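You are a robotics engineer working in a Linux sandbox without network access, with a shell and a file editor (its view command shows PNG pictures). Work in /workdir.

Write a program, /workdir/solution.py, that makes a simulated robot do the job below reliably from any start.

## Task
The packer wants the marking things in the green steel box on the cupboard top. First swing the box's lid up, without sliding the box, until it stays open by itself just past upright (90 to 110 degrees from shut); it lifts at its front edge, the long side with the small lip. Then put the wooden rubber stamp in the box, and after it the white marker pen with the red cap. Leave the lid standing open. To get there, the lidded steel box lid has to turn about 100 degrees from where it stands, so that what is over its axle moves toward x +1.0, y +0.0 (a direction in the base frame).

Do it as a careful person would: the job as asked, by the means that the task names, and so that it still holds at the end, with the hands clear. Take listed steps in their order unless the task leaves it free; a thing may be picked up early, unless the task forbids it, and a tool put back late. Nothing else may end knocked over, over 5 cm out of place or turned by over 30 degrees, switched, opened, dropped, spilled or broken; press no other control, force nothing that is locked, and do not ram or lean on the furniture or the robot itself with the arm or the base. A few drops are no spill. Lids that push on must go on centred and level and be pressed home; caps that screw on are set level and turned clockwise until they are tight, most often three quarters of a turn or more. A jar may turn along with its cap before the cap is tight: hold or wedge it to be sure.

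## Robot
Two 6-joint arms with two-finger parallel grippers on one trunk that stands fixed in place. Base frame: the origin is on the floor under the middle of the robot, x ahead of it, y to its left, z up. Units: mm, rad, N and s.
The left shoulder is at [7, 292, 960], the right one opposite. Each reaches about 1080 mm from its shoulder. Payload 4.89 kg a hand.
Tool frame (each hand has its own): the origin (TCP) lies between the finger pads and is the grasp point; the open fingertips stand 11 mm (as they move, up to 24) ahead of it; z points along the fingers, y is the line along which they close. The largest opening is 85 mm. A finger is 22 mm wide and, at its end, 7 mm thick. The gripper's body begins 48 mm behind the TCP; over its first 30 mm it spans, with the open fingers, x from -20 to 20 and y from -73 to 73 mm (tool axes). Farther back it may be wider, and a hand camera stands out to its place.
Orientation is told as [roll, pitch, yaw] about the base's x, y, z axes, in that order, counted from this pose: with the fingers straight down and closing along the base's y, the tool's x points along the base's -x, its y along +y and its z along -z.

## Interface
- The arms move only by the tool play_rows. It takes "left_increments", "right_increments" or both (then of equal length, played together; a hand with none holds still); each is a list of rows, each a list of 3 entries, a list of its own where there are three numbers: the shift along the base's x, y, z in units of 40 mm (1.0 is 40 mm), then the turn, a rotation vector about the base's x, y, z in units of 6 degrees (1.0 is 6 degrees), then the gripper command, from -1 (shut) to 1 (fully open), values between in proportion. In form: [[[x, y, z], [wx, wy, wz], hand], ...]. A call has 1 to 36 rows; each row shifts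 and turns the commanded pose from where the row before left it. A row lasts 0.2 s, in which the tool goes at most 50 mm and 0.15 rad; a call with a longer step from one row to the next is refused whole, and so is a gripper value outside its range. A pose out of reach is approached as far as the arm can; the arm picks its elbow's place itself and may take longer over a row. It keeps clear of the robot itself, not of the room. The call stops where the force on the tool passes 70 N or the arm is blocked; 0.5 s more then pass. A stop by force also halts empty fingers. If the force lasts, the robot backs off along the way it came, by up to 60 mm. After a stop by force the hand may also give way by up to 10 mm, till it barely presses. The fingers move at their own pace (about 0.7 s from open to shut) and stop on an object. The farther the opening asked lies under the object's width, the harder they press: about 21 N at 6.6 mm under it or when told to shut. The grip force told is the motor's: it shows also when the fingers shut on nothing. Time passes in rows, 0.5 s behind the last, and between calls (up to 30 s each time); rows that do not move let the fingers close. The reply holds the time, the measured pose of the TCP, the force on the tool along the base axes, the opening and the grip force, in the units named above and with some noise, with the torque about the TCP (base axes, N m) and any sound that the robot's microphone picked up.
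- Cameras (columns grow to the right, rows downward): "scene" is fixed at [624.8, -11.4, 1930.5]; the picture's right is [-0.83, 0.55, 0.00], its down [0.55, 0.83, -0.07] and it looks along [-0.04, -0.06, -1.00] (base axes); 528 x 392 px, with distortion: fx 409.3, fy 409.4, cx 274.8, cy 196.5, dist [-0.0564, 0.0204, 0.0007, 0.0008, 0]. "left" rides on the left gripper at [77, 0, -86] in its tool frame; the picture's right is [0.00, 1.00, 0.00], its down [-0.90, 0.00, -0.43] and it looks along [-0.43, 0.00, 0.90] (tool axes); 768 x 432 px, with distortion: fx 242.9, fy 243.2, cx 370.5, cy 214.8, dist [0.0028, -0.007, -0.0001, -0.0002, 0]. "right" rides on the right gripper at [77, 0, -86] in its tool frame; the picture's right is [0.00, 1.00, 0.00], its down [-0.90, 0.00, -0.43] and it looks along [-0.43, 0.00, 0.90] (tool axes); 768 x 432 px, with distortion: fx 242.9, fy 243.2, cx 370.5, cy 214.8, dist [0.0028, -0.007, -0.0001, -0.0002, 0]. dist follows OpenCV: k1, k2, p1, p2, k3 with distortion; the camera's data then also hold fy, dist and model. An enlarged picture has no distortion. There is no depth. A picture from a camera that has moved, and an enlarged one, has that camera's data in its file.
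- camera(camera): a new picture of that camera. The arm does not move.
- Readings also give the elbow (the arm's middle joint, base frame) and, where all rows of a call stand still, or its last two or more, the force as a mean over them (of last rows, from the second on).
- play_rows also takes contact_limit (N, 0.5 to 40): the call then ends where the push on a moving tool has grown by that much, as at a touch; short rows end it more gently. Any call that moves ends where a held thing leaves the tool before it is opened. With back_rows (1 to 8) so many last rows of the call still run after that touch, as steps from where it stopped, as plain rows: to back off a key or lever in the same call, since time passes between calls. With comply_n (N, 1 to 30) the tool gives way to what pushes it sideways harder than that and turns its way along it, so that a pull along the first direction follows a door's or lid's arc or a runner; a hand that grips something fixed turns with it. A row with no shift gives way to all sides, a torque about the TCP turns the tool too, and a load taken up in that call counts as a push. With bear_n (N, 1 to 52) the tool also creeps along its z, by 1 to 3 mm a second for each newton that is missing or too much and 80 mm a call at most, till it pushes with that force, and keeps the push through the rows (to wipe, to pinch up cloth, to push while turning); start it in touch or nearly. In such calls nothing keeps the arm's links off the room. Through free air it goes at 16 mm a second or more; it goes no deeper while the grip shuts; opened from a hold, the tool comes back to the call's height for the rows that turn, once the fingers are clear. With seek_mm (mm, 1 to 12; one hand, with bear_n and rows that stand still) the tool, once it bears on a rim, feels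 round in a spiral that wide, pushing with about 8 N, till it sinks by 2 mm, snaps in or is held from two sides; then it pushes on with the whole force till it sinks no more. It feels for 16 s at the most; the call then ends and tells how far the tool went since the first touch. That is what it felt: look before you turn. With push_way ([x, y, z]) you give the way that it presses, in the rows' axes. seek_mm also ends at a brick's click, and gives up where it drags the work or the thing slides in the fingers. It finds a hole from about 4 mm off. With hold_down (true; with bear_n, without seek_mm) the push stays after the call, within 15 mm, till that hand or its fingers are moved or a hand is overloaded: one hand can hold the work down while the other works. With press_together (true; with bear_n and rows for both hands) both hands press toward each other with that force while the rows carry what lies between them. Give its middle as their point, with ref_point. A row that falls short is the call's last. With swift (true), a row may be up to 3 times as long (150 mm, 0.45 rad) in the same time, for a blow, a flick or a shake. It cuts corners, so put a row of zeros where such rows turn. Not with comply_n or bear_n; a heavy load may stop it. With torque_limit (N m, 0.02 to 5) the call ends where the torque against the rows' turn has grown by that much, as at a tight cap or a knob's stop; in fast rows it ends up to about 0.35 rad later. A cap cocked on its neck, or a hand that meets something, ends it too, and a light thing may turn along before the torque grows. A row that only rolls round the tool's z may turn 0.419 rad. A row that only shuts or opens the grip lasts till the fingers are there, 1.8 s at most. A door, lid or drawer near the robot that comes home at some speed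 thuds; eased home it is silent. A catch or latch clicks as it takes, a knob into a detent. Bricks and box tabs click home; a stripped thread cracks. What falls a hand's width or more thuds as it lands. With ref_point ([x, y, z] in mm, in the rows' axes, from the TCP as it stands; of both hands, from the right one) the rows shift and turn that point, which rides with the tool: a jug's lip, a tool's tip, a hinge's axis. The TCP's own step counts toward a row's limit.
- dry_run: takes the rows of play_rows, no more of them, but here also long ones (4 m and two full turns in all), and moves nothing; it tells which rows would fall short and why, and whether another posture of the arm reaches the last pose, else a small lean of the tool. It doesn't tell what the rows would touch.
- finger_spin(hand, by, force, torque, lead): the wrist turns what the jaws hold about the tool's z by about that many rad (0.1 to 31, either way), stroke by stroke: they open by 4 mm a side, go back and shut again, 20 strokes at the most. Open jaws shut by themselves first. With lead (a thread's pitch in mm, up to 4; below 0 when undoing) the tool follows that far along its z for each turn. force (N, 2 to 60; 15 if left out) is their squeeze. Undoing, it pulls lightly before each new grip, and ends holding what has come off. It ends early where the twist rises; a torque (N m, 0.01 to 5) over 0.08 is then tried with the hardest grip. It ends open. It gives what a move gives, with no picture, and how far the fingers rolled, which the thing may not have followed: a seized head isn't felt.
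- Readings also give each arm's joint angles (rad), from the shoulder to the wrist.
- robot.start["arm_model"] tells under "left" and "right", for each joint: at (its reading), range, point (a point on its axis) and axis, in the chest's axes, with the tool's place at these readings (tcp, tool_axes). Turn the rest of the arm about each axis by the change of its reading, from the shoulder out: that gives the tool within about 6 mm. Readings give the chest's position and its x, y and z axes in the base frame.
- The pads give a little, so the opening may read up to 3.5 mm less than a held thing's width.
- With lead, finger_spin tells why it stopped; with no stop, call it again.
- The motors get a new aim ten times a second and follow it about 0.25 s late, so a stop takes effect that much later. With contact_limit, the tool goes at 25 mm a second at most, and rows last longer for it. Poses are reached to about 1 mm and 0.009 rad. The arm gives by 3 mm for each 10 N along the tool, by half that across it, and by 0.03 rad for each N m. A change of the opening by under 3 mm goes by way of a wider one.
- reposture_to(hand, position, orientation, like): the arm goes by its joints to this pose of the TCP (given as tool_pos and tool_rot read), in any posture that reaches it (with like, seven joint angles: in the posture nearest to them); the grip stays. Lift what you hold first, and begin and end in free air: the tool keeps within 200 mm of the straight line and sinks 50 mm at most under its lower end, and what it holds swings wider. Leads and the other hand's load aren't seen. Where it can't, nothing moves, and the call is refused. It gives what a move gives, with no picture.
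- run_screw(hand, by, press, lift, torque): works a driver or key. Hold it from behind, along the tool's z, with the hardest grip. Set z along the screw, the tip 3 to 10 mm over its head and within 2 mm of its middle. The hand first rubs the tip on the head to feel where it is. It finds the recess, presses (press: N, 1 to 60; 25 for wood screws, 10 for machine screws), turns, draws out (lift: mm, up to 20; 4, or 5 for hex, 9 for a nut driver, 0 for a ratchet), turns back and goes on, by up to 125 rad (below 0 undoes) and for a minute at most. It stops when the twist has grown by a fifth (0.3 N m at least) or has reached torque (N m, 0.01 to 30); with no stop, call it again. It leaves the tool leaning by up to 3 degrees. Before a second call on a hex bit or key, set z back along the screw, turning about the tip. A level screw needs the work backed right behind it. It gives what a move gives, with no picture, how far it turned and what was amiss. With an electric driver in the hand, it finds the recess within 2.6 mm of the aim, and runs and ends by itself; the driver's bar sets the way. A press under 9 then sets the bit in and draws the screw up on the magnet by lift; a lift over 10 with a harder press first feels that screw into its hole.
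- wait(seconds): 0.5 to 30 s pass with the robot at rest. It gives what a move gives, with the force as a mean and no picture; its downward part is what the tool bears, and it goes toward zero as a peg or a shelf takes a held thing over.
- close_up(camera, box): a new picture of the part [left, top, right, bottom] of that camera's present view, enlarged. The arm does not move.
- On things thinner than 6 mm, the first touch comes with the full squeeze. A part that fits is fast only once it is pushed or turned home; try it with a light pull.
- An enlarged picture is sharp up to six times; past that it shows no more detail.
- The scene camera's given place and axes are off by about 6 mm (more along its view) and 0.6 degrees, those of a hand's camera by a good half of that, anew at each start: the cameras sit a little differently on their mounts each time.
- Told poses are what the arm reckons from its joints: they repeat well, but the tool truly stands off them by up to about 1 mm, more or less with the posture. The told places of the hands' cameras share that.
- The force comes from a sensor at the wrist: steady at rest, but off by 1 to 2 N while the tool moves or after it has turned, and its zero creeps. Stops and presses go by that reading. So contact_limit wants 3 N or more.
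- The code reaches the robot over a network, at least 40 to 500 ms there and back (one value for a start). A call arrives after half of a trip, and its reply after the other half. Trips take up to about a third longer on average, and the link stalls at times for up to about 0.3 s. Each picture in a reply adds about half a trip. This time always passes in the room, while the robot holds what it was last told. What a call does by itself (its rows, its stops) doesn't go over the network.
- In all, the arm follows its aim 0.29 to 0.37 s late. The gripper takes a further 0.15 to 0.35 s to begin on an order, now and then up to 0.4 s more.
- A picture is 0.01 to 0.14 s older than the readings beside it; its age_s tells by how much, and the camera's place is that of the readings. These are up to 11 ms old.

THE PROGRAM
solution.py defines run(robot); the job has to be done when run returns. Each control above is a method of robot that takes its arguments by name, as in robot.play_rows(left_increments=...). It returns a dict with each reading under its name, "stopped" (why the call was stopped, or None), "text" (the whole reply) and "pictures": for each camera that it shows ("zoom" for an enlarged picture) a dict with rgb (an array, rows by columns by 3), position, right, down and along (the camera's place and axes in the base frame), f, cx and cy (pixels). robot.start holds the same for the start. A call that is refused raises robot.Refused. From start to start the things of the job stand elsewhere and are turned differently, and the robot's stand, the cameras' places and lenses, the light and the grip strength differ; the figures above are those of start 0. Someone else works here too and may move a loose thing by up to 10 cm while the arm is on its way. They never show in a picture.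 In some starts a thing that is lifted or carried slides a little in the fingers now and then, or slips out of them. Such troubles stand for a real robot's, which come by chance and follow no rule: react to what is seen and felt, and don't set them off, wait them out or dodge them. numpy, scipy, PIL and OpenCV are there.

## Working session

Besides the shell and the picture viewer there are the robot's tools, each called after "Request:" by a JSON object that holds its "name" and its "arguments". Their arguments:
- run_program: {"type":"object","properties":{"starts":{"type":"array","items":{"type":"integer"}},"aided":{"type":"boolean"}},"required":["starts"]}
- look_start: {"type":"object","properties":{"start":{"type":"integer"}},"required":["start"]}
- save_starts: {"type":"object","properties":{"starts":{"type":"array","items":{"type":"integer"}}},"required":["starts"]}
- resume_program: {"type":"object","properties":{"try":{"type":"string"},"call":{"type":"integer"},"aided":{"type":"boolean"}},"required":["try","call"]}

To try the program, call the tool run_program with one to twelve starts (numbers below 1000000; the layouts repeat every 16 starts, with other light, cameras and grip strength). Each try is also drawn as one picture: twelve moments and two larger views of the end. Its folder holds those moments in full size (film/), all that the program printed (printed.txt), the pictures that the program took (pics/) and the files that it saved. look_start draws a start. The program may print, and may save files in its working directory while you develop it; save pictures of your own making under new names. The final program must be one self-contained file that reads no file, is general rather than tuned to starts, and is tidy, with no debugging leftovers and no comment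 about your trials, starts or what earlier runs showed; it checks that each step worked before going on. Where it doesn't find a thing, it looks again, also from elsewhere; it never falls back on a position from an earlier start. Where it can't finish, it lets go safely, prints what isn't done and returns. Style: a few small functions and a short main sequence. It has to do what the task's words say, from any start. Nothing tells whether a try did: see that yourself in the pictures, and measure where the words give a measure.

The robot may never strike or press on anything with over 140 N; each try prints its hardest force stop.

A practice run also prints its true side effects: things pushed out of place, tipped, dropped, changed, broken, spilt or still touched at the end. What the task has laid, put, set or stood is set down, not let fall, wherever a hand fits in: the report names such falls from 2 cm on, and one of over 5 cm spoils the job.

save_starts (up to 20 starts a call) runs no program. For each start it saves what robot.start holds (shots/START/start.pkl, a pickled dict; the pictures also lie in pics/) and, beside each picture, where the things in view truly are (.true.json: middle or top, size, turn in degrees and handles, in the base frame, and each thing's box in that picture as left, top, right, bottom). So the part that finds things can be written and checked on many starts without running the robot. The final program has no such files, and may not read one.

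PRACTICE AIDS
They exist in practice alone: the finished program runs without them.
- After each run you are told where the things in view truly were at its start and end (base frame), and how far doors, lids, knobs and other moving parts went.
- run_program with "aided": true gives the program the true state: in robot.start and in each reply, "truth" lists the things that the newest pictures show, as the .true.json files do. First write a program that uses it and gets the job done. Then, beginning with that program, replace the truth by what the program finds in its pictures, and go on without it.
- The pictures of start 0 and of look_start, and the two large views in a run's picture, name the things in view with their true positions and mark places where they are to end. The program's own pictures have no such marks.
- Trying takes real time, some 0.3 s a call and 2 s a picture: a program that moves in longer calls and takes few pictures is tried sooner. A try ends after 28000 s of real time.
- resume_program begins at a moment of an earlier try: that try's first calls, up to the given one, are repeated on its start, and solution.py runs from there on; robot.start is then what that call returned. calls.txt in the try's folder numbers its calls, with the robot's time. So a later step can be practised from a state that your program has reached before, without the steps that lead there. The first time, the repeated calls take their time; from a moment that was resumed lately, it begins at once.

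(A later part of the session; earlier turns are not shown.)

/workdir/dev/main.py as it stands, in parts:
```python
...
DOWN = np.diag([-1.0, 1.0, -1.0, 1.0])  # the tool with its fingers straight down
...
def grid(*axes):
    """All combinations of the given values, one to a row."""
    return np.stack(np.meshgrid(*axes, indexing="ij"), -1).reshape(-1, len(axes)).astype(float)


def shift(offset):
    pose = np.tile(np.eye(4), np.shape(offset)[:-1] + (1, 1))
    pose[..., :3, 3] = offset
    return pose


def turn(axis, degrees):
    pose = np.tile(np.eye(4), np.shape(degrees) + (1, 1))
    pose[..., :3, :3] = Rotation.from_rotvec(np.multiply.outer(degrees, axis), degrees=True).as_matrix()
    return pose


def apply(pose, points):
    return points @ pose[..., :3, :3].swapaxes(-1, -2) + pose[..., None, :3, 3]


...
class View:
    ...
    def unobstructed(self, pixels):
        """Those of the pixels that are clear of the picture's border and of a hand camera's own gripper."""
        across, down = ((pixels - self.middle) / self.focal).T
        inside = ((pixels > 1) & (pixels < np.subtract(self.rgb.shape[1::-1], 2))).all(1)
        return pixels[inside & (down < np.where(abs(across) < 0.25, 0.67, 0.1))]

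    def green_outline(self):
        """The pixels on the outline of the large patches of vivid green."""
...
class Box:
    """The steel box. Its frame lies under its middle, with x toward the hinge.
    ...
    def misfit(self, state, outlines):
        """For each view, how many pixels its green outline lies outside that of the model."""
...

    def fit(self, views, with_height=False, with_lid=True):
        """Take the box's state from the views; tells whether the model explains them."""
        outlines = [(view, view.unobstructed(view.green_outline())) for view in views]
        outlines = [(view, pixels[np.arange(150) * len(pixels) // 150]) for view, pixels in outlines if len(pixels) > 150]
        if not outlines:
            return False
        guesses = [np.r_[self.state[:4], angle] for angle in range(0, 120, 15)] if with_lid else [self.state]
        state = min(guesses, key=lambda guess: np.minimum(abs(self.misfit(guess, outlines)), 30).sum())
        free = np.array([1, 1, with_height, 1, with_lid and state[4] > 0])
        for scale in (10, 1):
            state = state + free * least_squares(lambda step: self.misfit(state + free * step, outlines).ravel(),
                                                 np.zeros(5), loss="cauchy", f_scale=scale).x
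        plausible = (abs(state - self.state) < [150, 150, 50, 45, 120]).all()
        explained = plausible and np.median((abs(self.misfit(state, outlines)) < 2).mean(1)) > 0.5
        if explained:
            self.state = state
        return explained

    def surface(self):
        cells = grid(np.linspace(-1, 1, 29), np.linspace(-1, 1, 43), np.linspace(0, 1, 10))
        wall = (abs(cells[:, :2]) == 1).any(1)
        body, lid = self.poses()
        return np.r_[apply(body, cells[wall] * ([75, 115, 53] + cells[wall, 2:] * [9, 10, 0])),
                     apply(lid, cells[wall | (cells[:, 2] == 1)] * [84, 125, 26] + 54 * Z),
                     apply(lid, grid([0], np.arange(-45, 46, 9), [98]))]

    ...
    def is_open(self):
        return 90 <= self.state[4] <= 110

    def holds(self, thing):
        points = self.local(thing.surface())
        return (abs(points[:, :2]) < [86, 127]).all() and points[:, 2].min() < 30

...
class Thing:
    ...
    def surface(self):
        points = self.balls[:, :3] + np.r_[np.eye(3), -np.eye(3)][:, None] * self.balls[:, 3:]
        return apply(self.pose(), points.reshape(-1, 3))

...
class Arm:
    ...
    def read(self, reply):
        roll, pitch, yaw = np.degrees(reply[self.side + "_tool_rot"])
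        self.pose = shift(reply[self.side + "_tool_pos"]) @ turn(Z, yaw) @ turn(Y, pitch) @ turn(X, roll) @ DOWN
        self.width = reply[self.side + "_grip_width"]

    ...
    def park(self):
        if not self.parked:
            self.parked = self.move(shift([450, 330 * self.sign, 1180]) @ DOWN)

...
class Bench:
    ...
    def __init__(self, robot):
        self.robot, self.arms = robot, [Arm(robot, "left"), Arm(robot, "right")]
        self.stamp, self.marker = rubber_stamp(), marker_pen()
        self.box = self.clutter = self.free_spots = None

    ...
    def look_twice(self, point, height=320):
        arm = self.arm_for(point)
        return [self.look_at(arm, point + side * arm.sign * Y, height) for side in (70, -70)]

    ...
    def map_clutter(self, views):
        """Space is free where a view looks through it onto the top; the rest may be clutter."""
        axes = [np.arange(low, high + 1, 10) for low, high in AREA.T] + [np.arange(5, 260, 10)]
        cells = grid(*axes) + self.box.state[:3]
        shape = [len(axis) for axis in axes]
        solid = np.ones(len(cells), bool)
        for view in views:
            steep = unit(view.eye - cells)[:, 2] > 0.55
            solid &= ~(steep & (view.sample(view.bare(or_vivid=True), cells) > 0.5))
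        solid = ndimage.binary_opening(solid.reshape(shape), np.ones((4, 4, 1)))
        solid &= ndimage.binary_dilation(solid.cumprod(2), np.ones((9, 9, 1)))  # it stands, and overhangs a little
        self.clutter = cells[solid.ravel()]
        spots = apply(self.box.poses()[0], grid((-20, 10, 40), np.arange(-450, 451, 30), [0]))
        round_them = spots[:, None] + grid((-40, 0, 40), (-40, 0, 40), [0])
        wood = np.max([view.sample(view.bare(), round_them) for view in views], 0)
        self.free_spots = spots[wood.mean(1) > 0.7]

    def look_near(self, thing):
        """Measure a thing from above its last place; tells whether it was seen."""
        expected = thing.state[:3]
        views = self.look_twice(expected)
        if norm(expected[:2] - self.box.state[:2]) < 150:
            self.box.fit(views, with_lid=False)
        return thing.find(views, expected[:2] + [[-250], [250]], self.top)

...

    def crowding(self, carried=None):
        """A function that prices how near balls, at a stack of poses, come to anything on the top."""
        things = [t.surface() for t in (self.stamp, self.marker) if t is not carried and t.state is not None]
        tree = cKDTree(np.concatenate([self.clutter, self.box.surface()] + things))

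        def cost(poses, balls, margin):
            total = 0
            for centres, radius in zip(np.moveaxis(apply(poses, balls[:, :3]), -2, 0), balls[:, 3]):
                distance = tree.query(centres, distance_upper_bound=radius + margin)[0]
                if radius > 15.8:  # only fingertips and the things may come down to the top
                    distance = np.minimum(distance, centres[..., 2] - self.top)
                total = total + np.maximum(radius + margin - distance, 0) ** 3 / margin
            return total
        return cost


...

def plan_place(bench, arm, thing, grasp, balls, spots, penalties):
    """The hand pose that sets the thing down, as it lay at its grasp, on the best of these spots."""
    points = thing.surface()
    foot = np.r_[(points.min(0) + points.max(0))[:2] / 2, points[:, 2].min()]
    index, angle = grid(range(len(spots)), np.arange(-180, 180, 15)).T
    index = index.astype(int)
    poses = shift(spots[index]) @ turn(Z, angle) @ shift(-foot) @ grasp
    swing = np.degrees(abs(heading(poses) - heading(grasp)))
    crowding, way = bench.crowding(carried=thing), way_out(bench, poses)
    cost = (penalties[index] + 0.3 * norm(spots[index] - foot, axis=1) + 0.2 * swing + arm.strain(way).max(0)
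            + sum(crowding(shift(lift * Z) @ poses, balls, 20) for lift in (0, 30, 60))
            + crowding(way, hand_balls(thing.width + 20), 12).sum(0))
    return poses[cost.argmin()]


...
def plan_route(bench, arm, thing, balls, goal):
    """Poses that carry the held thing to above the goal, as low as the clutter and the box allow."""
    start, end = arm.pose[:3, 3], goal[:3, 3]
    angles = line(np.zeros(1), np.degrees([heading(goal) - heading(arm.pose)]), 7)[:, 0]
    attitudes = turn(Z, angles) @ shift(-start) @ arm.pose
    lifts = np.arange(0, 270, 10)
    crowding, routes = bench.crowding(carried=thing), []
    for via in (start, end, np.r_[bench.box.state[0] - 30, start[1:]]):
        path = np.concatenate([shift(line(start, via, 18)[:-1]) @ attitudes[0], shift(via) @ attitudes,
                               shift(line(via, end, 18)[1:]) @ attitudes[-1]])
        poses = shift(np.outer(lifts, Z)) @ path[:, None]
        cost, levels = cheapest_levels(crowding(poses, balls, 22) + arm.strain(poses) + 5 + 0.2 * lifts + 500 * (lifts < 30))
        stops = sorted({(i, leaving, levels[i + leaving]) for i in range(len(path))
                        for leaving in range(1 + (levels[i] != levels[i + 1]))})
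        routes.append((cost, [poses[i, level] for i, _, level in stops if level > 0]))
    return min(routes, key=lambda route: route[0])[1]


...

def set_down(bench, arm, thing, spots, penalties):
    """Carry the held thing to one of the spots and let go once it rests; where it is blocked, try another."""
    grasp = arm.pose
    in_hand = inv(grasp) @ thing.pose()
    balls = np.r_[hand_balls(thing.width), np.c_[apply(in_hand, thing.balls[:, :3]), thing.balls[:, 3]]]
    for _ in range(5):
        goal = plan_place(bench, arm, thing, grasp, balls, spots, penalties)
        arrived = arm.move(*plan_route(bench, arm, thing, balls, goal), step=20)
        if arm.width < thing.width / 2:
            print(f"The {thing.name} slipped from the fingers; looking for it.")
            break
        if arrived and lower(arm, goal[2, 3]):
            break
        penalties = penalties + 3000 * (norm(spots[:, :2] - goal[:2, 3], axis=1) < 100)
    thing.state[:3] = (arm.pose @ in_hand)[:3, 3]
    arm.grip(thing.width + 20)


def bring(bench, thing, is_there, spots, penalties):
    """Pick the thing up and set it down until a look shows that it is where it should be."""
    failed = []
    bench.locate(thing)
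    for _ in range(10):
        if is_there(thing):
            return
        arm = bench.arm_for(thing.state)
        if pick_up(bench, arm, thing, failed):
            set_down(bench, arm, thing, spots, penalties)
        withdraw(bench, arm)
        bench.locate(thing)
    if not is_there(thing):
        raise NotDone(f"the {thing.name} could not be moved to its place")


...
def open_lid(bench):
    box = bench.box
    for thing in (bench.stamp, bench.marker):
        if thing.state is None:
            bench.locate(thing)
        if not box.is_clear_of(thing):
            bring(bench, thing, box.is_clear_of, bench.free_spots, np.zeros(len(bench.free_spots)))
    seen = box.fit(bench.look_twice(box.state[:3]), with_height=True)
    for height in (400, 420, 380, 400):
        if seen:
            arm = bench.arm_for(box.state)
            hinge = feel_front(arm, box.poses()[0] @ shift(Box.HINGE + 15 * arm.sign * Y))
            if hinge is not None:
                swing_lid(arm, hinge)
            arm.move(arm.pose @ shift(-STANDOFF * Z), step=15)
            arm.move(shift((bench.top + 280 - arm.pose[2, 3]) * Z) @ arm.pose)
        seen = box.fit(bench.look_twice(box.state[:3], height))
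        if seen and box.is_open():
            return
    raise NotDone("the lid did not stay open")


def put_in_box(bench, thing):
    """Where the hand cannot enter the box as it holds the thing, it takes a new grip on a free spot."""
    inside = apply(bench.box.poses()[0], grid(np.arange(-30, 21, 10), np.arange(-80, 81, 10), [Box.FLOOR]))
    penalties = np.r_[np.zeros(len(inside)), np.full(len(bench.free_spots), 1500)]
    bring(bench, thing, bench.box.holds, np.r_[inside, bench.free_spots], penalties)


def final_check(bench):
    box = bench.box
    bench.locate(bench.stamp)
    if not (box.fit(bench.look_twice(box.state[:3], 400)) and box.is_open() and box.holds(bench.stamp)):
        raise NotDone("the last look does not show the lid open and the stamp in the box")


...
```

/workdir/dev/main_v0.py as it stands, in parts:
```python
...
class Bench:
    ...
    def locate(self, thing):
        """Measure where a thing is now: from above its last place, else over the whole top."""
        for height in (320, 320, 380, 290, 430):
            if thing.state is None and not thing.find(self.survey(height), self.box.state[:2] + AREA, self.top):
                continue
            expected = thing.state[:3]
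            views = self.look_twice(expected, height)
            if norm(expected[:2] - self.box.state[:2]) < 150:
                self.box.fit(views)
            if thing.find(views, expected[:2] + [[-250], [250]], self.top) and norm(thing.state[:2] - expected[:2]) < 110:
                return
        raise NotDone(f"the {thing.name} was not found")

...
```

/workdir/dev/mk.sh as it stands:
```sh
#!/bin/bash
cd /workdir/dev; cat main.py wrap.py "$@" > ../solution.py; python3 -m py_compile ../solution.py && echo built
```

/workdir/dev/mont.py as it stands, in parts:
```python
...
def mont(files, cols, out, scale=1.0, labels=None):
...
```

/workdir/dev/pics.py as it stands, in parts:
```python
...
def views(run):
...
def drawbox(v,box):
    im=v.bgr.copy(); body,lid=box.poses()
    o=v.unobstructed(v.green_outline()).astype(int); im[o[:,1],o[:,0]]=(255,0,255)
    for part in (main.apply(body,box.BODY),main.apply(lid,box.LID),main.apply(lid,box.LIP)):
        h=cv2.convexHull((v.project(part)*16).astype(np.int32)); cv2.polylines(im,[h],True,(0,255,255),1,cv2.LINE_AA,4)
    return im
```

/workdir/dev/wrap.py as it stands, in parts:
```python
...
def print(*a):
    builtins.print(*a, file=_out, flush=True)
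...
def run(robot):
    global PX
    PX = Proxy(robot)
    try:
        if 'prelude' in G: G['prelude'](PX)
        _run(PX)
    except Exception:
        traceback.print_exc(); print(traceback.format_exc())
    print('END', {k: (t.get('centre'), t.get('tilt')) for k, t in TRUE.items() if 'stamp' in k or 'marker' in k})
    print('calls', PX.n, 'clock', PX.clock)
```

View /workdir/dev/m0.png

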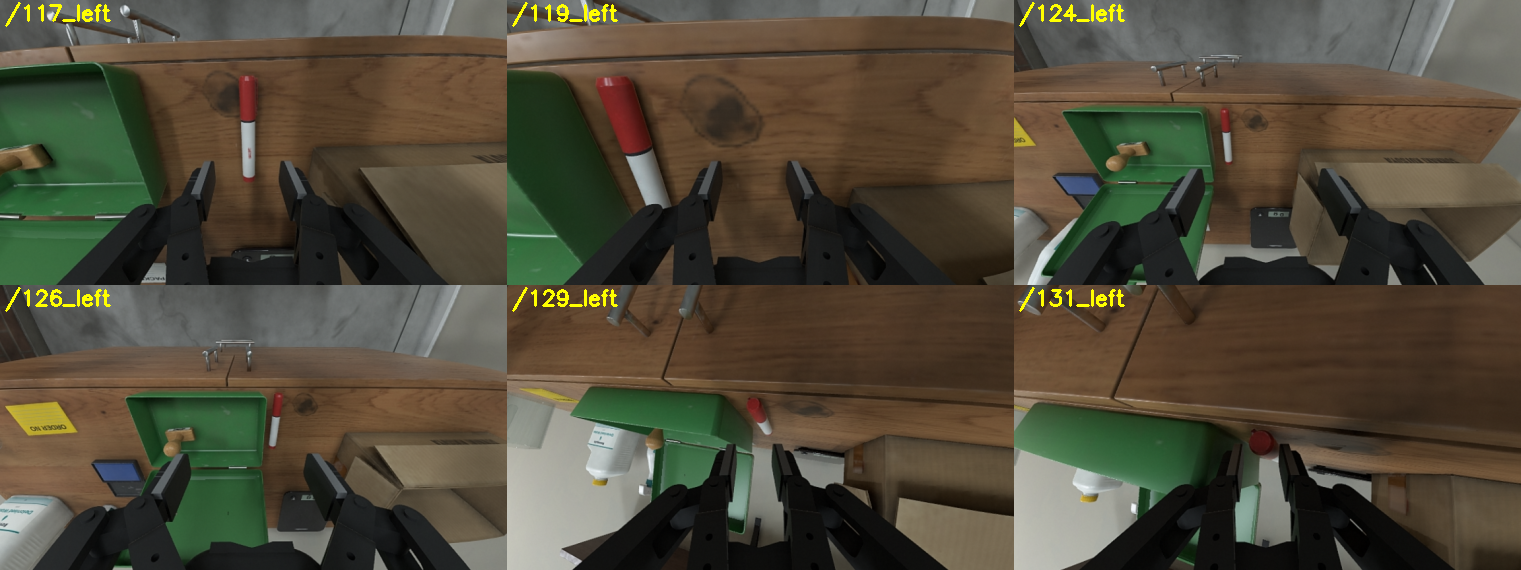

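```bash
cd /workdir/dev && sed -n '1,16p' ../runs/016_start40/dev.txt | cut -c1-200; python3 - <<'EOF'
from main import *; from pics import *; from mont import mont
V=views('016_start40'); K=sorted(V); print(K)
b=Box([800,-50,850.]); ims=[]
for k in K[:8]:
    v=V[k]; o=v.unobstructed(v.green_outline()); ims.append(drawbox(v,b))
    if len(o)>10: print(k,len(o),(abs(b.misfit(b.state,[(v,o)]))<2).mean())
mont(ims,4,'m0.png',0.5,K)
EOF
```

```text
#16 box False [787.2 -54.9 850.    0.    0. ] ('err', array([-12.8,  -4.9,   0. ]), 'lid', -0.0)
#31 box False [739.5 -90.7 850.    0.    0. ] ('err', array([-60.5, -40.7,   0. ]), 'lid', -0.0)
#46 box True [797.3 -54.7 860.    0.3 119.9] ('err', array([-2.7, -4.7, 10. ]), 'lid', -0.0)
clutter 70607 spots 46
#46 find rubber stamp [0.32, 0.18, 0.23] [ 953.2 -421.6  922.   -18.9    0.     0. ] err [-3.8  0.4 11. ] true [ 957. -422.  911.] tilt 0 yaw -20.0 
#46 find marker pen [0.62, 0.29, 0.49] [737.2 181.9 869.  177.9  90.    0. ] err [ -4.3 -10.2  10. ] true [800. 190. 859.] tilt 0 yaw 180.0 
Done: find the box
#50 box True [799.9 -49.  851.9   0.1   0. ] ('err', array([-0.1,  1. ,  1.9]), 'lid', -0.0)
   #53 STOP right stopped in row 10 (right hand): the force on the tool changed by as much as [701.9 -64.2 926.5] F [-0.3, 0.1, -0.7] w 50.5
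#60 swung [ 926.3  -63.6 1082.1] hd 90 lean 45
#66 box True [799.1 -49.1 851.9   0.1 104.2] ('err', array([-0.9,  0.9,  1.9]), 'lid', 105.0)
Done: open the lid
#70 find rubber stamp [0.34, 0.16, 0.17] [ 956.1 -421.9  913.9  -20.5    0.     0. ] err [-0.9  0.1  2.9] true [ 957. -422.  911.] tilt 0 yaw -20.0 
#70 GRASP right [ 954.6 -421.9  922.2] hd -0 lean 10 open (np.float64(65.3),) 0.3s
#72 recheck rubber stamp [0.42] [ 956.6 -422.7  913.9  -19.1    0.     0. ] err [-0.4 -0.7  2.9] true [ 957. -422.  911.] tilt 0 yaw -20.0 [ 0.6 -0.8  0. ]
#74 recheck rubber stamp [0.39] [ 955.6 -422.6  913.9 -197.     0.     0. ] err [-1.4 -0.6  2.9] true [ 957. -422.  911.] tilt 0 yaw -20.0 [-1.   0.2  0. ]
[5, 8, 10, 14, 17, 19, 22, 24, 26, 29, 33, 35, 37, 40, 42, 44, 47, 51, 53, 56, 59, 61, 81, 83, 85, 88, 91, 93, 104, 106, 110, 112, 115, 117, 128, 130, 133, 135, 137, 139]
5 632 0.3560126582278481
8 625 0.6336
10 577 0.5597920277296361
14 536 0.6996268656716418
17 645 0.8697674418604651
19 579 1.0
24 633 0.20063191153238547
```

View /workdir/dev/m0.png

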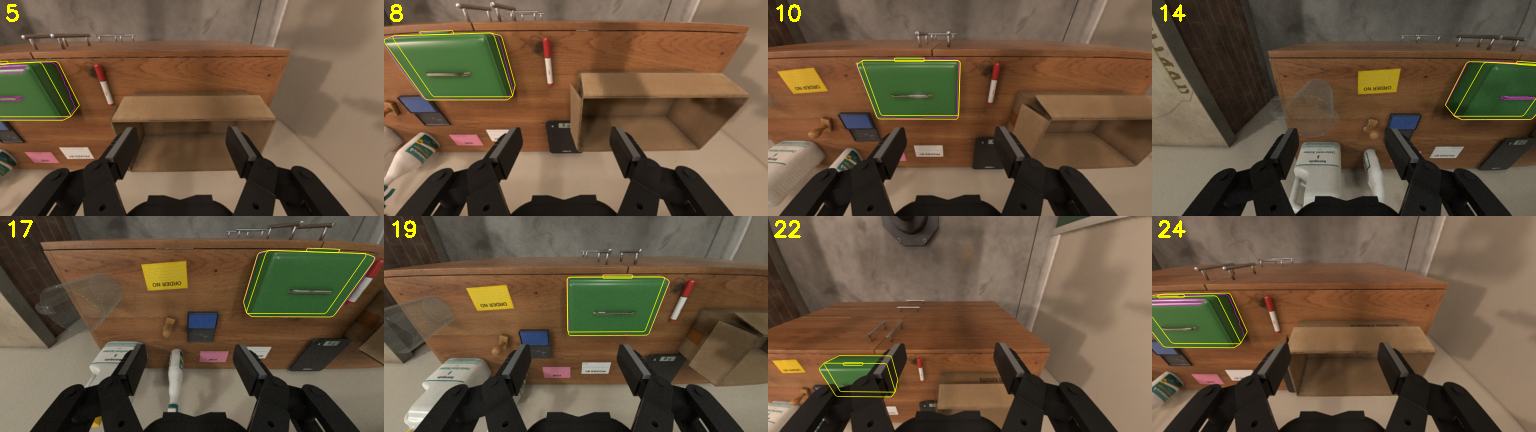

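```bash
cd /workdir/dev && python3 - <<'EOF'
s=open('main.py').read()
def rep(a,b):
    global s
    assert s.count(a)==1,(s.count(a),a)
    s=s.replace(a,b)
a=s.index('    def fit('); b=s.index('    def surface(self):\n        cells')
s=s[:a]+'''    def refine(self, state, free, outlines):
        """The remaining misfit and the state, with its free entries adjusted to the outlines."""
        for scale in (10, 1):
            result = least_squares(lambda step: self.misfit(state + free * step, outlines).ravel(),
                                   np.zeros(5), loss="cauchy", f_scale=scale)
            state = state + free * result.x
        return result.cost, state

    def fit(self, views, with_height=False, with_lid=False):
        """Take the box's state from the views; tells whether the model explains them."""
        outlines = [(view, view.unobstructed(view.green_outline())) for view in views]
        outlines = [(view, pixels[np.arange(150) * len(pixels) // 150]) for view, pixels in outlines if len(pixels) > 150]
        if not outlines:
            return False
        fits = [self.refine(np.r_[self.state[:4], angle], np.array([1, 1, with_height, 1, with_lid and angle > 0]), outlines)
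                for angle in ((0, 30, 70, 105) if with_lid else self.state[4:])]
        state = min(fits, key=lambda fit: fit[0])[1]
        plausible = (abs(state - self.state) < [150, 150, 50, 45, 120]).all()
        explained = plausible and np.median((abs(self.misfit(state, outlines)) < 3).mean(1)) > 0.5
        if explained:
            self.state = state
        return explained

'''+s[b:]
rep('self.box.fit(views, with_lid=False)','self.box.fit(views)')
rep('seen = box.fit(bench.look_twice(box.state[:3], height))','seen = box.fit(bench.look_twice(box.state[:3], height), with_lid=True)')
rep('''    if not (box.fit(bench.look_twice(box.state[:3], 400)) and box.is_open() and box.holds(bench.stamp)):
''','''    seen = box.fit(bench.look_twice(box.state[:3], 400), with_lid=True)
    if not (seen and box.is_open() and box.holds(bench.stamp)):
''')
rep('shift([450, 330 * self.sign, 1180]) @ DOWN','shift([470, 330 * self.sign, 1180]) @ turn(Y, -20) @ DOWN')
rep('    lifts = np.arange(0, 270, 10)\n','    lifts = np.arange(30, 270, 10)\n')
rep(' + 5 + 0.2 * lifts + 500 * (lifts < 30))',' + 5 + 0.2 * lifts)')
rep('for i, _, level in stops if level > 0]','for i, _, level in stops]')
rep('''    def crowding(self, carried=None):''','''    def spare_spots(self, thing):
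        """Rows (x, y, z, price) of bare places on the top; those with little room round them cost more."""
        room = self.crowding(carried=thing)(shift(self.bare_spots), np.array([[0, 0, 60, 15]]), 70)
        return np.c_[self.bare_spots, room]

    def crowding(self, carried=None):''')
rep('self.box = self.clutter = self.free_spots = None','self.box = self.clutter = self.bare_spots = None')
rep('self.free_spots = spots[','self.bare_spots = spots[')
rep('def plan_place(bench, arm, thing, grasp, balls, spots, penalties):','def plan_place(bench, arm, thing, grasp, balls, spots):')
rep('''    index, angle = grid(range(len(spots)), np.arange(-180, 180, 15)).T
    index = index.astype(int)
    poses = shift(spots[index]) @ turn(Z, angle) @ shift(-foot) @ grasp
''','''    index, angle = grid(range(len(spots)), np.arange(-180, 180, 15)).T
    places, prices = spots[index.astype(int), :3], spots[index.astype(int), 3]
    poses = shift(places) @ turn(Z, angle) @ shift(-foot) @ grasp
''')
rep('(penalties[index] + 0.3 * norm(spots[index] - foot, axis=1)','(prices + 0.3 * norm(places - foot, axis=1)')
rep('def set_down(bench, arm, thing, spots, penalties):','def set_down(bench, arm, thing, spots):')
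rep('plan_place(bench, arm, thing, grasp, balls, spots, penalties)\n','plan_place(bench, arm, thing, grasp, balls, spots)\n')
rep('''        penalties = penalties + 3000 * (norm(spots[:, :2] - goal[:2, 3], axis=1) < 100)
''','''        spots[norm(spots[:, :2] - goal[:2, 3], axis=1) < 100, 3] += 3000
''')
rep('def bring(bench, thing, is_there, spots, penalties):','def bring(bench, thing, is_there, spots):')
rep('set_down(bench, arm, thing, spots, penalties)\n','set_down(bench, arm, thing, spots(thing))\n')
rep('bring(bench, thing, box.is_clear_of, bench.free_spots, np.zeros(len(bench.free_spots)))','bring(bench, thing, box.is_clear_of, bench.spare_spots)')
a=s.index('def put_in_box('); b=s.index('def final_check')
s=s[:a]+s[b:]
rep('''    def crowding(self, carried=None):''','''    def box_spots(self, thing):
        """Spots in the box, and dearer ones outside for a new grip where the hand cannot enter it."""
        inside = apply(self.box.poses()[0], grid(np.arange(-30, 21, 10), np.arange(-80, 81, 10), [Box.FLOOR]))
        return np.r_[np.c_[inside, np.zeros(len(inside))], self.spare_spots(thing) + [0, 0, 0, 1500]]

    def crowding(self, carried=None):''')
rep('''def final_check(bench):''','''def put_in_box(bench, thing):
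    bring(bench, thing, bench.box.holds, bench.box_spots)


def final_check(bench):''')
open('main.py','w').write(s)
EOF
./mk.sh
```

```text
built
```

Request:
{"name": "run_program", "arguments": {"starts": [22,40,42,43,44,45,46,47,48,49,50,51], "aided": true}}

```text
start 22: the program ran to its end; ended at 26 s after 16 calls; force stops 0; side effects: none; picture: runs/017_start22/film.png
truly, at the start (base frame, mm): lidded steel box lid middle [798.0, 0.0, 926.0], turned to -0.0 degrees (shut 0.0, open 105.0); rubber stamp middle [936.0, -45.0, 889.0], turned -114.0 degrees; marker pen middle [800.0, 240.0, 859.0], turned 180.0 degrees
truly, at the end (base frame, mm): lidded steel box lid middle [798.0, 0.0, 926.0], turned to -0.0 degrees (shut 0.0, open 105.0); rubber stamp middle [936.0, -45.0, 889.0], turned -114.0 degrees; marker pen middle [800.0, 240.0, 859.0], turned 180.0 degrees; lidded steel box middle [800.0, 0.0, 876.0], turned -90.0 degrees; ink pad middle [978.0, -250.0, 858.0], turned -90.0 degrees; order card middle [788.0, -370.0, 851.0], turned -86.0 degrees
truly, parts that move: lidded steel box lid turns from 0 (shut) to 105 (open) degrees: -0 at the start, -0 to -0 on the way, -0 at the end; kitchen scale tare button slides from 0 (shut) to 2 (open) mm: -0 at the start, -0 to -0 on the way, -0 at the end
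Traceback (most recent call last):
  File "solution.py", line 856, in run
    _run(PX)
    ~~~~^^^^
  File "solution.py", line 787, in run
    steps[0][1]()
    ~~~~~~~~~~~^^
  File "solution.py", line 477, in explore
    self.map_clutter(views)
    ~~~~~~~~~~~~~~~~^^^^^^^
  File "solution.py", line 827, in new
    t0 = time.process_time(); r = old(*a, **k); after(r, time.process_time() - t0, *a, **k); return r
                                                ~~~~~^^^^^^^^^^^^^^^^^^^^^^^^^^^^^^^^^^^^^^
  File "solution.py", line 848, in <lambda>
    _patch(Bench, 'map_clutter', lambda r, t, b, *a: print('clutter', len(b.clutter), 'spots', len(b.free_spots)))
                                                                                                   ^^^^^^^^^^^^
AttributeError: 'Bench' object has no attribute 'free_spots'. Did you mean: 'bare_spots'?

start 40: the program ran to its end; ended at 22 s after 16 calls; force stops 0; side effects: none; picture: runs/017_start40/film.png
truly, at the start (base frame, mm): lidded steel box lid middle [798.0, -50.0, 926.0], turned to -0.0 degrees (shut 0.0, open 105.0); rubber stamp middle [957.0, -422.0, 889.0], turned -20.0 degrees; marker pen middle [800.0, 190.0, 859.0], turned 180.0 degrees
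truly, at the end (base frame, mm): lidded steel box lid middle [798.0, -50.0, 926.0], turned to -0.0 degrees (shut 0.0, open 105.0); rubber stamp middle [957.0, -422.0, 889.0], turned -20.0 degrees; marker pen middle [800.0, 190.0, 859.0], turned 180.0 degrees; lidded steel box middle [800.0, -50.0, 876.0], turned -90.0 degrees; ink pad middle [978.0, -300.0, 858.0], turned -90.0 degrees; order card middle [788.0, -420.0, 851.0], turned -86.0 degrees
truly, parts that move: lidded steel box lid turns from 0 (shut) to 105 (open) degrees: -0 at the start, -0 to -0 on the way, -0 at the end; kitchen scale tare button slides from 0 (shut) to 2 (open) mm: -0 at the start, -0 to -0 on the way, -0 at the end
Traceback (most recent call last):
  File "solution.py", line 856, in run
    _run(PX)
    ~~~~^^^^
  File "solution.py", line 787, in run
    steps[0][1]()
    ~~~~~~~~~~~^^
  File "solution.py", line 477, in explore
    self.map_clutter(views)
    ~~~~~~~~~~~~~~~~^^^^^^^
  File "solution.py", line 827, in new
    t0 = time.process_time(); r = old(*a, **k); after(r, time.process_time() - t0, *a, **k); return r
                                                ~~~~~^^^^^^^^^^^^^^^^^^^^^^^^^^^^^^^^^^^^^^
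  File "solution.py", line 848, in <lambda>
    _patch(Bench, 'map_clutter', lambda r, t, b, *a: print('clutter', len(b.clutter), 'spots', len(b.free_spots)))
                                                                                                   ^^^^^^^^^^^^
AttributeError: 'Bench' object has no attribute 'free_spots'. Did you mean: 'bare_spots'?

start 42: the program ran to its end; ended at 25 s after 16 calls; force stops 0; side effects: none; picture: runs/017_start42/film.png
truly, at the start (base frame, mm): lidded steel box lid middle [748.0, -50.0, 926.0], turned to -0.0 degrees (shut 0.0, open 105.0); rubber stamp middle [714.0, -259.0, 889.0], turned 167.0 degrees; marker pen middle [750.0, 190.0, 859.0], turned -180.0 degrees
truly, at the end (base frame, mm): lidded steel box lid middle [748.0, -50.0, 926.0], turned to -0.0 degrees (shut 0.0, open 105.0); rubber stamp middle [714.0, -259.0, 889.0], turned 167.0 degrees; marker pen middle [750.0, 190.0, 859.0], turned -180.0 degrees; lidded steel box middle [750.0, -50.0, 876.0], turned -90.0 degrees; ink pad middle [928.0, -300.0, 858.0], turned -90.0 degrees; order card middle [738.0, -420.0, 851.0], turned -86.0 degrees
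truly, parts that move: lidded steel box lid turns from 0 (shut) to 105 (open) degrees: -0 at the start, -0 to -0 on the way, -0 at the end; kitchen scale tare button slides from 0 (shut) to 2 (open) mm: -0 at the start, -0 to -0 on the way, -0 at the end
Traceback (most recent call last):
  File "solution.py", line 856, in run
    _run(PX)
    ~~~~^^^^
  File "solution.py", line 787, in run
    steps[0][1]()
    ~~~~~~~~~~~^^
  File "solution.py", line 477, in explore
    self.map_clutter(views)
    ~~~~~~~~~~~~~~~~^^^^^^^
  File "solution.py", line 827, in new
    t0 = time.process_time(); r = old(*a, **k); after(r, time.process_time() - t0, *a, **k); return r
                                                ~~~~~^^^^^^^^^^^^^^^^^^^^^^^^^^^^^^^^^^^^^^
  File "solution.py", line 848, in <lambda>
    _patch(Bench, 'map_clutter', lambda r, t, b, *a: print('clutter', len(b.clutter), 'spots', len(b.free_spots)))
                                                                                                   ^^^^^^^^^^^^
AttributeError: 'Bench' object has no attribute 'free_spots'. Did you mean: 'bare_spots'?

start 43: the program ran to its end; ended at 25 s after 16 calls; force stops 0; side effects: none; picture: runs/017_start43/film.png
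truly, at the start (base frame, mm): lidded steel box lid middle [798.0, 0.0, 926.0], turned to -0.0 degrees (shut 0.0, open 105.0); rubber stamp middle [834.0, -274.0, 889.0], turned -153.0 degrees; marker pen middle [800.0, 240.0, 859.0], turned 180.0 degrees
truly, at the end (base frame, mm): lidded steel box lid middle [798.0, 0.0, 926.0], turned to -0.0 degrees (shut 0.0, open 105.0); rubber stamp middle [834.0, -274.0, 889.0], turned -153.0 degrees; marker pen middle [800.0, 240.0, 859.0], turned 180.0 degrees; lidded steel box middle [800.0, 0.0, 876.0], turned -90.0 degrees; ink pad middle [978.0, -250.0, 858.0], turned -90.0 degrees; order card middle [788.0, -370.0, 851.0], turned -86.0 degrees
truly, parts that move: lidded steel box lid turns from 0 (shut) to 105 (open) degrees: -0 at the start, -0 to -0 on the way, -0 at the end; kitchen scale tare button slides from 0 (shut) to 2 (open) mm: -0 at the start, -0 to -0 on the way, -0 at the end
Traceback (most recent call last):
  File "solution.py", line 856, in run
    _run(PX)
    ~~~~^^^^
  File "solution.py", line 787, in run
    steps[0][1]()
    ~~~~~~~~~~~^^
  File "solution.py", line 477, in explore
    self.map_clutter(views)
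    ~~~~~~~~~~~~~~~~^^^^^^^
  File "solution.py", line 827, in new
    t0 = time.process_time(); r = old(*a, **k); after(r, time.process_time() - t0, *a, **k); return r
                                                ~~~~~^^^^^^^^^^^^^^^^^^^^^^^^^^^^^^^^^^^^^^
  File "solution.py", line 848, in <lambda>
    _patch(Bench, 'map_clutter', lambda r, t, b, *a: print('clutter', len(b.clutter), 'spots', len(b.free_spots)))
                                                                                                   ^^^^^^^^^^^^
AttributeError: 'Bench' object has no attribute 'free_spots'. Did you mean: 'bare_spots'?

start 44: the program ran to its end; ended at 19 s after 16 calls; force stops 0; side effects: none; picture: runs/017_start44/film.png
truly, at the start (base frame, mm): lidded steel box lid middle [798.0, 0.0, 926.0], turned to -0.0 degrees (shut 0.0, open 105.0); rubber stamp middle [943.0, -392.0, 889.0], turned -174.0 degrees; marker pen middle [800.0, 240.0, 859.0], turned 180.0 degrees
truly, at the end (base frame, mm): lidded steel box lid middle [798.0, 0.0, 926.0], turned to -0.0 degrees (shut 0.0, open 105.0); rubber stamp middle [943.0, -392.0, 889.0], turned -174.0 degrees; marker pen middle [800.0, 240.0, 859.0], turned 180.0 degrees; lidded steel box middle [800.0, 0.0, 876.0], turned -90.0 degrees; ink pad middle [978.0, -250.0, 858.0], turned -90.0 degrees; order card middle [788.0, -370.0, 851.0], turned -86.0 degrees
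truly, parts that move: lidded steel box lid turns from 0 (shut) to 105 (open) degrees: -0 at the start, -0 to -0 on the way, -0 at the end; kitchen scale tare button slides from 0 (shut) to 2 (open) mm: -0 at the start, -0 to -0 on the way, -0 at the end; spray bottle trigger turns from 0 (shut) to 20 (open) degrees: -0 at the start, -0 to -0 on the way, -0 at the end
Traceback (most recent call last):
  File "solution.py", line 856, in run
    _run(PX)
    ~~~~^^^^
  File "solution.py", line 787, in run
    steps[0][1]()
    ~~~~~~~~~~~^^
  File "solution.py", line 477, in explore
    self.map_clutter(views)
    ~~~~~~~~~~~~~~~~^^^^^^^
  File "solution.py", line 827, in new
    t0 = time.process_time(); r = old(*a, **k); after(r, time.process_time() - t0, *a, **k); return r
                                                ~~~~~^^^^^^^^^^^^^^^^^^^^^^^^^^^^^^^^^^^^^^
  File "solution.py", line 848, in <lambda>
    _patch(Bench, 'map_clutter', lambda r, t, b, *a: print('clutter', len(b.clutter), 'spots', len(b.free_spots)))
                                                                                                   ^^^^^^^^^^^^
AttributeError: 'Bench' object has no attribute 'free_spots'. Did you mean: 'bare_spots'?

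start 45: the program ran to its end; ended at 27 s after 16 calls; force stops 0; side effects: none; picture: runs/017_start45/film.png
truly, at the start (base frame, mm): lidded steel box lid middle [748.0, 0.0, 926.0], turned to -0.0 degrees (shut 0.0, open 105.0); rubber stamp middle [945.0, -142.0, 889.0], turned -5.0 degrees; marker pen middle [750.0, 240.0, 859.0], turned 180.0 degrees
truly, at the end (base frame, mm): lidded steel box lid middle [748.0, 0.0, 926.0], turned to -0.0 degrees (shut 0.0, open 105.0); rubber stamp middle [945.0, -142.0, 889.0], turned -5.0 degrees; marker pen middle [750.0, 240.0, 859.0], turned 180.0 degrees; lidded steel box middle [750.0, 0.0, 876.0], turned -90.0 degrees; ink pad middle [928.0, -250.0, 858.0], turned -90.0 degrees; order card middle [738.0, -370.0, 851.0], turned -86.0 degrees
truly, parts that move: lidded steel box lid turns from 0 (shut) to 105 (open) degrees: -0 at the start, -0 to -0 on the way, -0 at the end; kitchen scale tare button slides from 0 (shut) to 2 (open) mm: -0 at the start, -0 to -0 on the way, -0 at the end; spray bottle trigger turns from 0 (shut) to 20 (open) degrees: -0 at the start, -0 to -0 on the way, -0 at the end
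Traceback (most recent call last):
  File "solution.py", line 856, in run
    _run(PX)
    ~~~~^^^^
  File "solution.py", line 787, in run
    steps[0][1]()
    ~~~~~~~~~~~^^
  File "solution.py", line 477, in explore
    self.map_clutter(views)
    ~~~~~~~~~~~~~~~~^^^^^^^
  File "solution.py", line 827, in new
    t0 = time.process_time(); r = old(*a, **k); after(r, time.process_time() - t0, *a, **k); return r
                                                ~~~~~^^^^^^^^^^^^^^^^^^^^^^^^^^^^^^^^^^^^^^
  File "solution.py", line 848, in <lambda>
    _patch(Bench, 'map_clutter', lambda r, t, b, *a: print('clutter', len(b.clutter), 'spots', len(b.free_spots)))
                                                                                                   ^^^^^^^^^^^^
AttributeError: 'Bench' object has no attribute 'free_spots'. Did you mean: 'bare_spots'?

start 46: the program ran to its end; ended at 22 s after 16 calls; force stops 0; side effects: none; picture: runs/017_start46/film.png
truly, at the start (base frame, mm): lidded steel box lid middle [748.0, 0.0, 926.0], turned to -0.0 degrees (shut 0.0, open 105.0); rubber stamp middle [831.0, -377.0, 889.0], turned -51.0 degrees; marker pen middle [750.0, 240.0, 859.0], turned 180.0 degrees
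truly, at the end (base frame, mm): lidded steel box lid middle [748.0, 0.0, 926.0], turned to -0.0 degrees (shut 0.0, open 105.0); rubber stamp middle [831.0, -377.0, 889.0], turned -51.0 degrees; marker pen middle [750.0, 240.0, 859.0], turned 180.0 degrees; lidded steel box middle [750.0, 0.0, 876.0], turned -90.0 degrees; ink pad middle [928.0, -250.0, 858.0], turned -90.0 degrees; order card middle [738.0, -370.0, 851.0], turned -86.0 degrees
truly, parts that move: lidded steel box lid turns from 0 (shut) to 105 (open) degrees: -0 at the start, -0 to -0 on the way, -0 at the end; kitchen scale tare button slides from 0 (shut) to 2 (open) mm: -0 at the start, -0 to -0 on the way, -0 at the end
Traceback (most recent call last):
  File "solution.py", line 856, in run
    _run(PX)
    ~~~~^^^^
  File "solution.py", line 787, in run
    steps[0][1]()
    ~~~~~~~~~~~^^
  File "solution.py", line 477, in explore
    self.map_clutter(views)
    ~~~~~~~~~~~~~~~~^^^^^^^
  File "solution.py", line 827, in new
    t0 = time.process_time(); r = old(*a, **k); after(r, time.process_time() - t0, *a, **k); return r
                                                ~~~~~^^^^^^^^^^^^^^^^^^^^^^^^^^^^^^^^^^^^^^
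  File "solution.py", line 848, in <lambda>
    _patch(Bench, 'map_clutter', lambda r, t, b, *a: print('clutter', len(b.clutter), 'spots', len(b.free_spots)))
                                                                                                   ^^^^^^^^^^^^
AttributeError: 'Bench' object has no attribute 'free_spots'. Did you mean: 'bare_spots'?

start 47: the program ran to its end; ended at 24 s after 16 calls; force stops 0; side effects: none; picture: runs/017_start47/film.png
truly, at the start (base frame, mm): lidded steel box lid middle [748.0, -50.0, 926.0], turned to -0.0 degrees (shut 0.0, open 105.0); rubber stamp middle [822.0, -419.0, 889.0], turned 147.0 degrees; marker pen middle [750.0, 190.0, 859.0], turned -180.0 degrees
truly, at the end (base frame, mm): lidded steel box lid middle [748.0, -50.0, 926.0], turned to -0.0 degrees (shut 0.0, open 105.0); rubber stamp middle [822.0, -419.0, 889.0], turned 147.0 degrees; marker pen middle [750.0, 190.0, 859.0], turned -180.0 degrees; lidded steel box middle [750.0, -50.0, 876.0], turned -90.0 degrees; ink pad middle [928.0, -300.0, 858.0], turned -90.0 degrees; order card middle [738.0, -420.0, 851.0], turned -86.0 degrees
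truly, parts that move: lidded steel box lid turns from 0 (shut) to 105 (open) degrees: -0 at the start, -0 to -0 on the way, -0 at the end; kitchen scale tare button slides from 0 (shut) to 2 (open) mm: -0 at the start, -0 to -0 on the way, -0 at the end
Traceback (most recent call last):
  File "solution.py", line 856, in run
    _run(PX)
    ~~~~^^^^
  File "solution.py", line 787, in run
    steps[0][1]()
    ~~~~~~~~~~~^^
  File "solution.py", line 477, in explore
    self.map_clutter(views)
    ~~~~~~~~~~~~~~~~^^^^^^^
  File "solution.py", line 827, in new
    t0 = time.process_time(); r = old(*a, **k); after(r, time.process_time() - t0, *a, **k); return r
                                                ~~~~~^^^^^^^^^^^^^^^^^^^^^^^^^^^^^^^^^^^^^^
  File "solution.py", line 848, in <lambda>
    _patch(Bench, 'map_clutter', lambda r, t, b, *a: print('clutter', len(b.clutter), 'spots', len(b.free_spots)))
                                                                                                   ^^^^^^^^^^^^
AttributeError: 'Bench' object has no attribute 'free_spots'. Did you mean: 'bare_spots'?

start 48: the program ran to its end; ended at 21 s after 16 calls; force stops 0; side effects: none; picture: runs/017_start48/film.png
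truly, at the start (base frame, mm): lidded steel box lid middle [798.0, -50.0, 926.0], turned to -0.0 degrees (shut 0.0, open 105.0); rubber stamp middle [853.0, -327.0, 889.0], turned -103.0 degrees; marker pen middle [800.0, 190.0, 859.0], turned 180.0 degrees
truly, at the end (base frame, mm): lidded steel box lid middle [798.0, -50.0, 926.0], turned to -0.0 degrees (shut 0.0, open 105.0); rubber stamp middle [853.0, -327.0, 889.0], turned -103.0 degrees; marker pen middle [800.0, 190.0, 859.0], turned 180.0 degrees; lidded steel box middle [800.0, -50.0, 876.0], turned -90.0 degrees; ink pad middle [978.0, -300.0, 858.0], turned -90.0 degrees; order card middle [788.0, -420.0, 851.0], turned -86.0 degrees
truly, parts that move: lidded steel box lid turns from 0 (shut) to 105 (open) degrees: -0 at the start, -0 to -0 on the way, -0 at the end; kitchen scale tare button slides from 0 (shut) to 2 (open) mm: -0 at the start, -0 to -0 on the way, -0 at the end
Traceback (most recent call last):
  File "solution.py", line 856, in run
    _run(PX)
    ~~~~^^^^
  File "solution.py", line 787, in run
    steps[0][1]()
    ~~~~~~~~~~~^^
  File "solution.py", line 477, in explore
    self.map_clutter(views)
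    ~~~~~~~~~~~~~~~~^^^^^^^
  File "solution.py", line 827, in new
    t0 = time.process_time(); r = old(*a, **k); after(r, time.process_time() - t0, *a, **k); return r
                                                ~~~~~^^^^^^^^^^^^^^^^^^^^^^^^^^^^^^^^^^^^^^
  File "solution.py", line 848, in <lambda>
    _patch(Bench, 'map_clutter', lambda r, t, b, *a: print('clutter', len(b.clutter), 'spots', len(b.free_spots)))
                                                                                                   ^^^^^^^^^^^^
AttributeError: 'Bench' object has no attribute 'free_spots'. Did you mean: 'bare_spots'?

start 49: the program ran to its end; ended at 24 s after 16 calls; force stops 0; side effects: none; picture: runs/017_start49/film.png
truly, at the start (base frame, mm): lidded steel box lid middle [798.0, 0.0, 926.0], turned to -0.0 degrees (shut 0.0, open 105.0); rubber stamp middle [764.0, -188.0, 889.0], turned -176.0 degrees; marker pen middle [800.0, 240.0, 859.0], turned -180.0 degrees
truly, at the end (base frame, mm): lidded steel box lid middle [798.0, 0.0, 926.0], turned to -0.0 degrees (shut 0.0, open 105.0); rubber stamp middle [764.0, -188.0, 889.0], turned -176.0 degrees; marker pen middle [800.0, 240.0, 859.0], turned -180.0 degrees; lidded steel box middle [800.0, 0.0, 876.0], turned -90.0 degrees; ink pad middle [978.0, -250.0, 858.0], turned -90.0 degrees; order card middle [788.0, -370.0, 851.0], turned -86.0 degrees
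truly, parts that move: lidded steel box lid turns from 0 (shut) to 105 (open) degrees: -0 at the start, -0 to -0 on the way, -0 at the end; kitchen scale tare button slides from 0 (shut) to 2 (open) mm: -0 at the start, -0 to -0 on the way, -0 at the end
Traceback (most recent call last):
  File "solution.py", line 856, in run
    _run(PX)
    ~~~~^^^^
  File "solution.py", line 787, in run
    steps[0][1]()
    ~~~~~~~~~~~^^
  File "solution.py", line 477, in explore
    self.map_clutter(views)
    ~~~~~~~~~~~~~~~~^^^^^^^
  File "solution.py", line 827, in new
    t0 = time.process_time(); r = old(*a, **k); after(r, time.process_time() - t0, *a, **k); return r
                                                ~~~~~^^^^^^^^^^^^^^^^^^^^^^^^^^^^^^^^^^^^^^
  File "solution.py", line 848, in <lambda>
    _patch(Bench, 'map_clutter', lambda r, t, b, *a: print('clutter', len(b.clutter), 'spots', len(b.free_spots)))
                                                                                                   ^^^^^^^^^^^^
AttributeError: 'Bench' object has no attribute 'free_spots'. Did you mean: 'bare_spots'?

start 50: the program ran to its end; ended at 26 s after 16 calls; force stops 0; side effects: none; picture: runs/017_start50/film.png
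truly, at the start (base frame, mm): lidded steel box lid middle [798.0, -50.0, 926.0], turned to -0.0 degrees (shut 0.0, open 105.0); rubber stamp middle [865.0, -329.0, 889.0], turned -92.0 degrees; marker pen middle [800.0, 190.0, 859.0], turned 180.0 degrees
truly, at the end (base frame, mm): lidded steel box lid middle [798.0, -50.0, 926.0], turned to -0.0 degrees (shut 0.0, open 105.0); rubber stamp middle [865.0, -329.0, 889.0], turned -92.0 degrees; marker pen middle [800.0, 190.0, 859.0], turned 180.0 degrees; lidded steel box middle [800.0, -50.0, 876.0], turned -90.0 degrees; ink pad middle [978.0, -300.0, 858.0], turned -90.0 degrees; order card middle [788.0, -420.0, 851.0], turned -86.0 degrees
truly, parts that move: lidded steel box lid turns from 0 (shut) to 105 (open) degrees: -0 at the start, -0 to -0 on the way, -0 at the end; kitchen scale tare button slides from 0 (shut) to 2 (open) mm: -0 at the start, -0 to -0 on the way, -0 at the end
Traceback (most recent call last):
  File "solution.py", line 856, in run
    _run(PX)
    ~~~~^^^^
  File "solution.py", line 787, in run
    steps[0][1]()
    ~~~~~~~~~~~^^
  File "solution.py", line 477, in explore
    self.map_clutter(views)
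    ~~~~~~~~~~~~~~~~^^^^^^^
  File "solution.py", line 827, in new
    t0 = time.process_time(); r = old(*a, **k); after(r, time.process_time() - t0, *a, **k); return r
                                                ~~~~~^^^^^^^^^^^^^^^^^^^^^^^^^^^^^^^^^^^^^^
  File "solution.py", line 848, in <lambda>
    _patch(Bench, 'map_clutter', lambda r, t, b, *a: print('clutter', len(b.clutter), 'spots', len(b.free_spots)))
                                                                                                   ^^^^^^^^^^^^
AttributeError: 'Bench' object has no attribute 'free_spots'. Did you mean: 'bare_spots'?

start 51: the program ran to its end; ended at 30 s after 16 calls; force stops 0; side effects: none; picture: runs/017_start51/film.png
truly, at the start (base frame, mm): lidded steel box lid middle [848.0, 50.0, 926.0], turned to -0.0 degrees (shut 0.0, open 105.0); rubber stamp middle [826.0, -153.0, 889.0], turned -157.0 degrees; marker pen middle [850.0, 290.0, 859.0], turned 180.0 degrees
truly, at the end (base frame, mm): lidded steel box lid middle [848.0, 50.0, 926.0], turned to -0.0 degrees (shut 0.0, open 105.0); rubber stamp middle [826.0, -153.0, 889.0], turned -157.0 degrees; marker pen middle [850.0, 290.0, 859.0], turned 180.0 degrees; lidded steel box middle [850.0, 50.0, 876.0], turned -90.0 degrees; order card middle [838.0, -320.0, 851.0], turned -86.0 degrees; ink pad middle [1028.0, -200.0, 858.0], turned -90.0 degrees
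truly, parts that move: lidded steel box lid turns from 0 (shut) to 105 (open) degrees: -0 at the start, -0 to -0 on the way, -0 at the end; kitchen scale tare button slides from 0 (shut) to 2 (open) mm: -0 at the start, -0 to -0 on the way, -0 at the end
Traceback (most recent call last):
  File "solution.py", line 856, in run
    _run(PX)
    ~~~~^^^^
  File "solution.py", line 787, in run
    steps[0][1]()
    ~~~~~~~~~~~^^
  File "solution.py", line 477, in explore
    self.map_clutter(views)
    ~~~~~~~~~~~~~~~~^^^^^^^
  File "solution.py", line 827, in new
    t0 = time.process_time(); r = old(*a, **k); after(r, time.process_time() - t0, *a, **k); return r
                                                ~~~~~^^^^^^^^^^^^^^^^^^^^^^^^^^^^^^^^^^^^^^
  File "solution.py", line 848, in <lambda>
    _patch(Bench, 'map_clutter', lambda r, t, b, *a: print('clutter', len(b.clutter), 'spots', len(b.free_spots)))
                                                                                                   ^^^^^^^^^^^^
AttributeError: 'Bench' object has no attribute 'free_spots'. Did you mean: 'bare_spots'?
```

```bash
cd /workdir/dev && sed -i 's/b.free_spots/b.bare_spots/; s/traceback.print_exc(); //' wrap.py && ./mk.sh
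```

```text
built
```

Request:
{"name": "run_program", "arguments": {"starts": [22], "aided": true}}

```text
start 22: the program ran to its end; ended at 249 s after 115 calls; force stops 0; side effects: none; picture: runs/018_start22/film.png
truly, at the start (base frame, mm): lidded steel box lid middle [798.0, 0.0, 926.0], turned to -0.0 degrees (shut 0.0, open 105.0); rubber stamp middle [936.0, -45.0, 889.0], turned -114.0 degrees; marker pen middle [800.0, 240.0, 859.0], turned 180.0 degrees
truly, at the end (base frame, mm): lidded steel box lid middle [931.0, 0.0, 984.0], turned to 105.0 degrees (shut 0.0, open 105.0); rubber stamp middle [822.0, -63.0, 893.0], turned -115.0 degrees; cash box top [800.0, 0.0, 854.0], turned -90.0 degrees; marker pen middle [804.0, 50.0, 863.0], turned -137.0 degrees
truly, parts that move: lidded steel box lid turns from 0 (shut) to 105 (open) degrees: -0 at the start, -0 to 105 on the way, 105 at the end; kitchen scale tare button slides from 0 (shut) to 2 (open) mm: -0 at the start, -0 to -0 on the way, -0 at the end; right packing cupboard door turns from 0 (shut) to 108 (open) degrees: 0 at the start, 0 to 0 on the way, 0 at the end; spray bottle trigger turns from 0 (shut) to 20 (open) degrees: -0 at the start, -0 to -0 on the way, -0 at the end; left packing cupboard door turns from 0 (shut) to 108 (open) degrees: 0 at the start, 0 to 0 on the way, 0 at the end
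```

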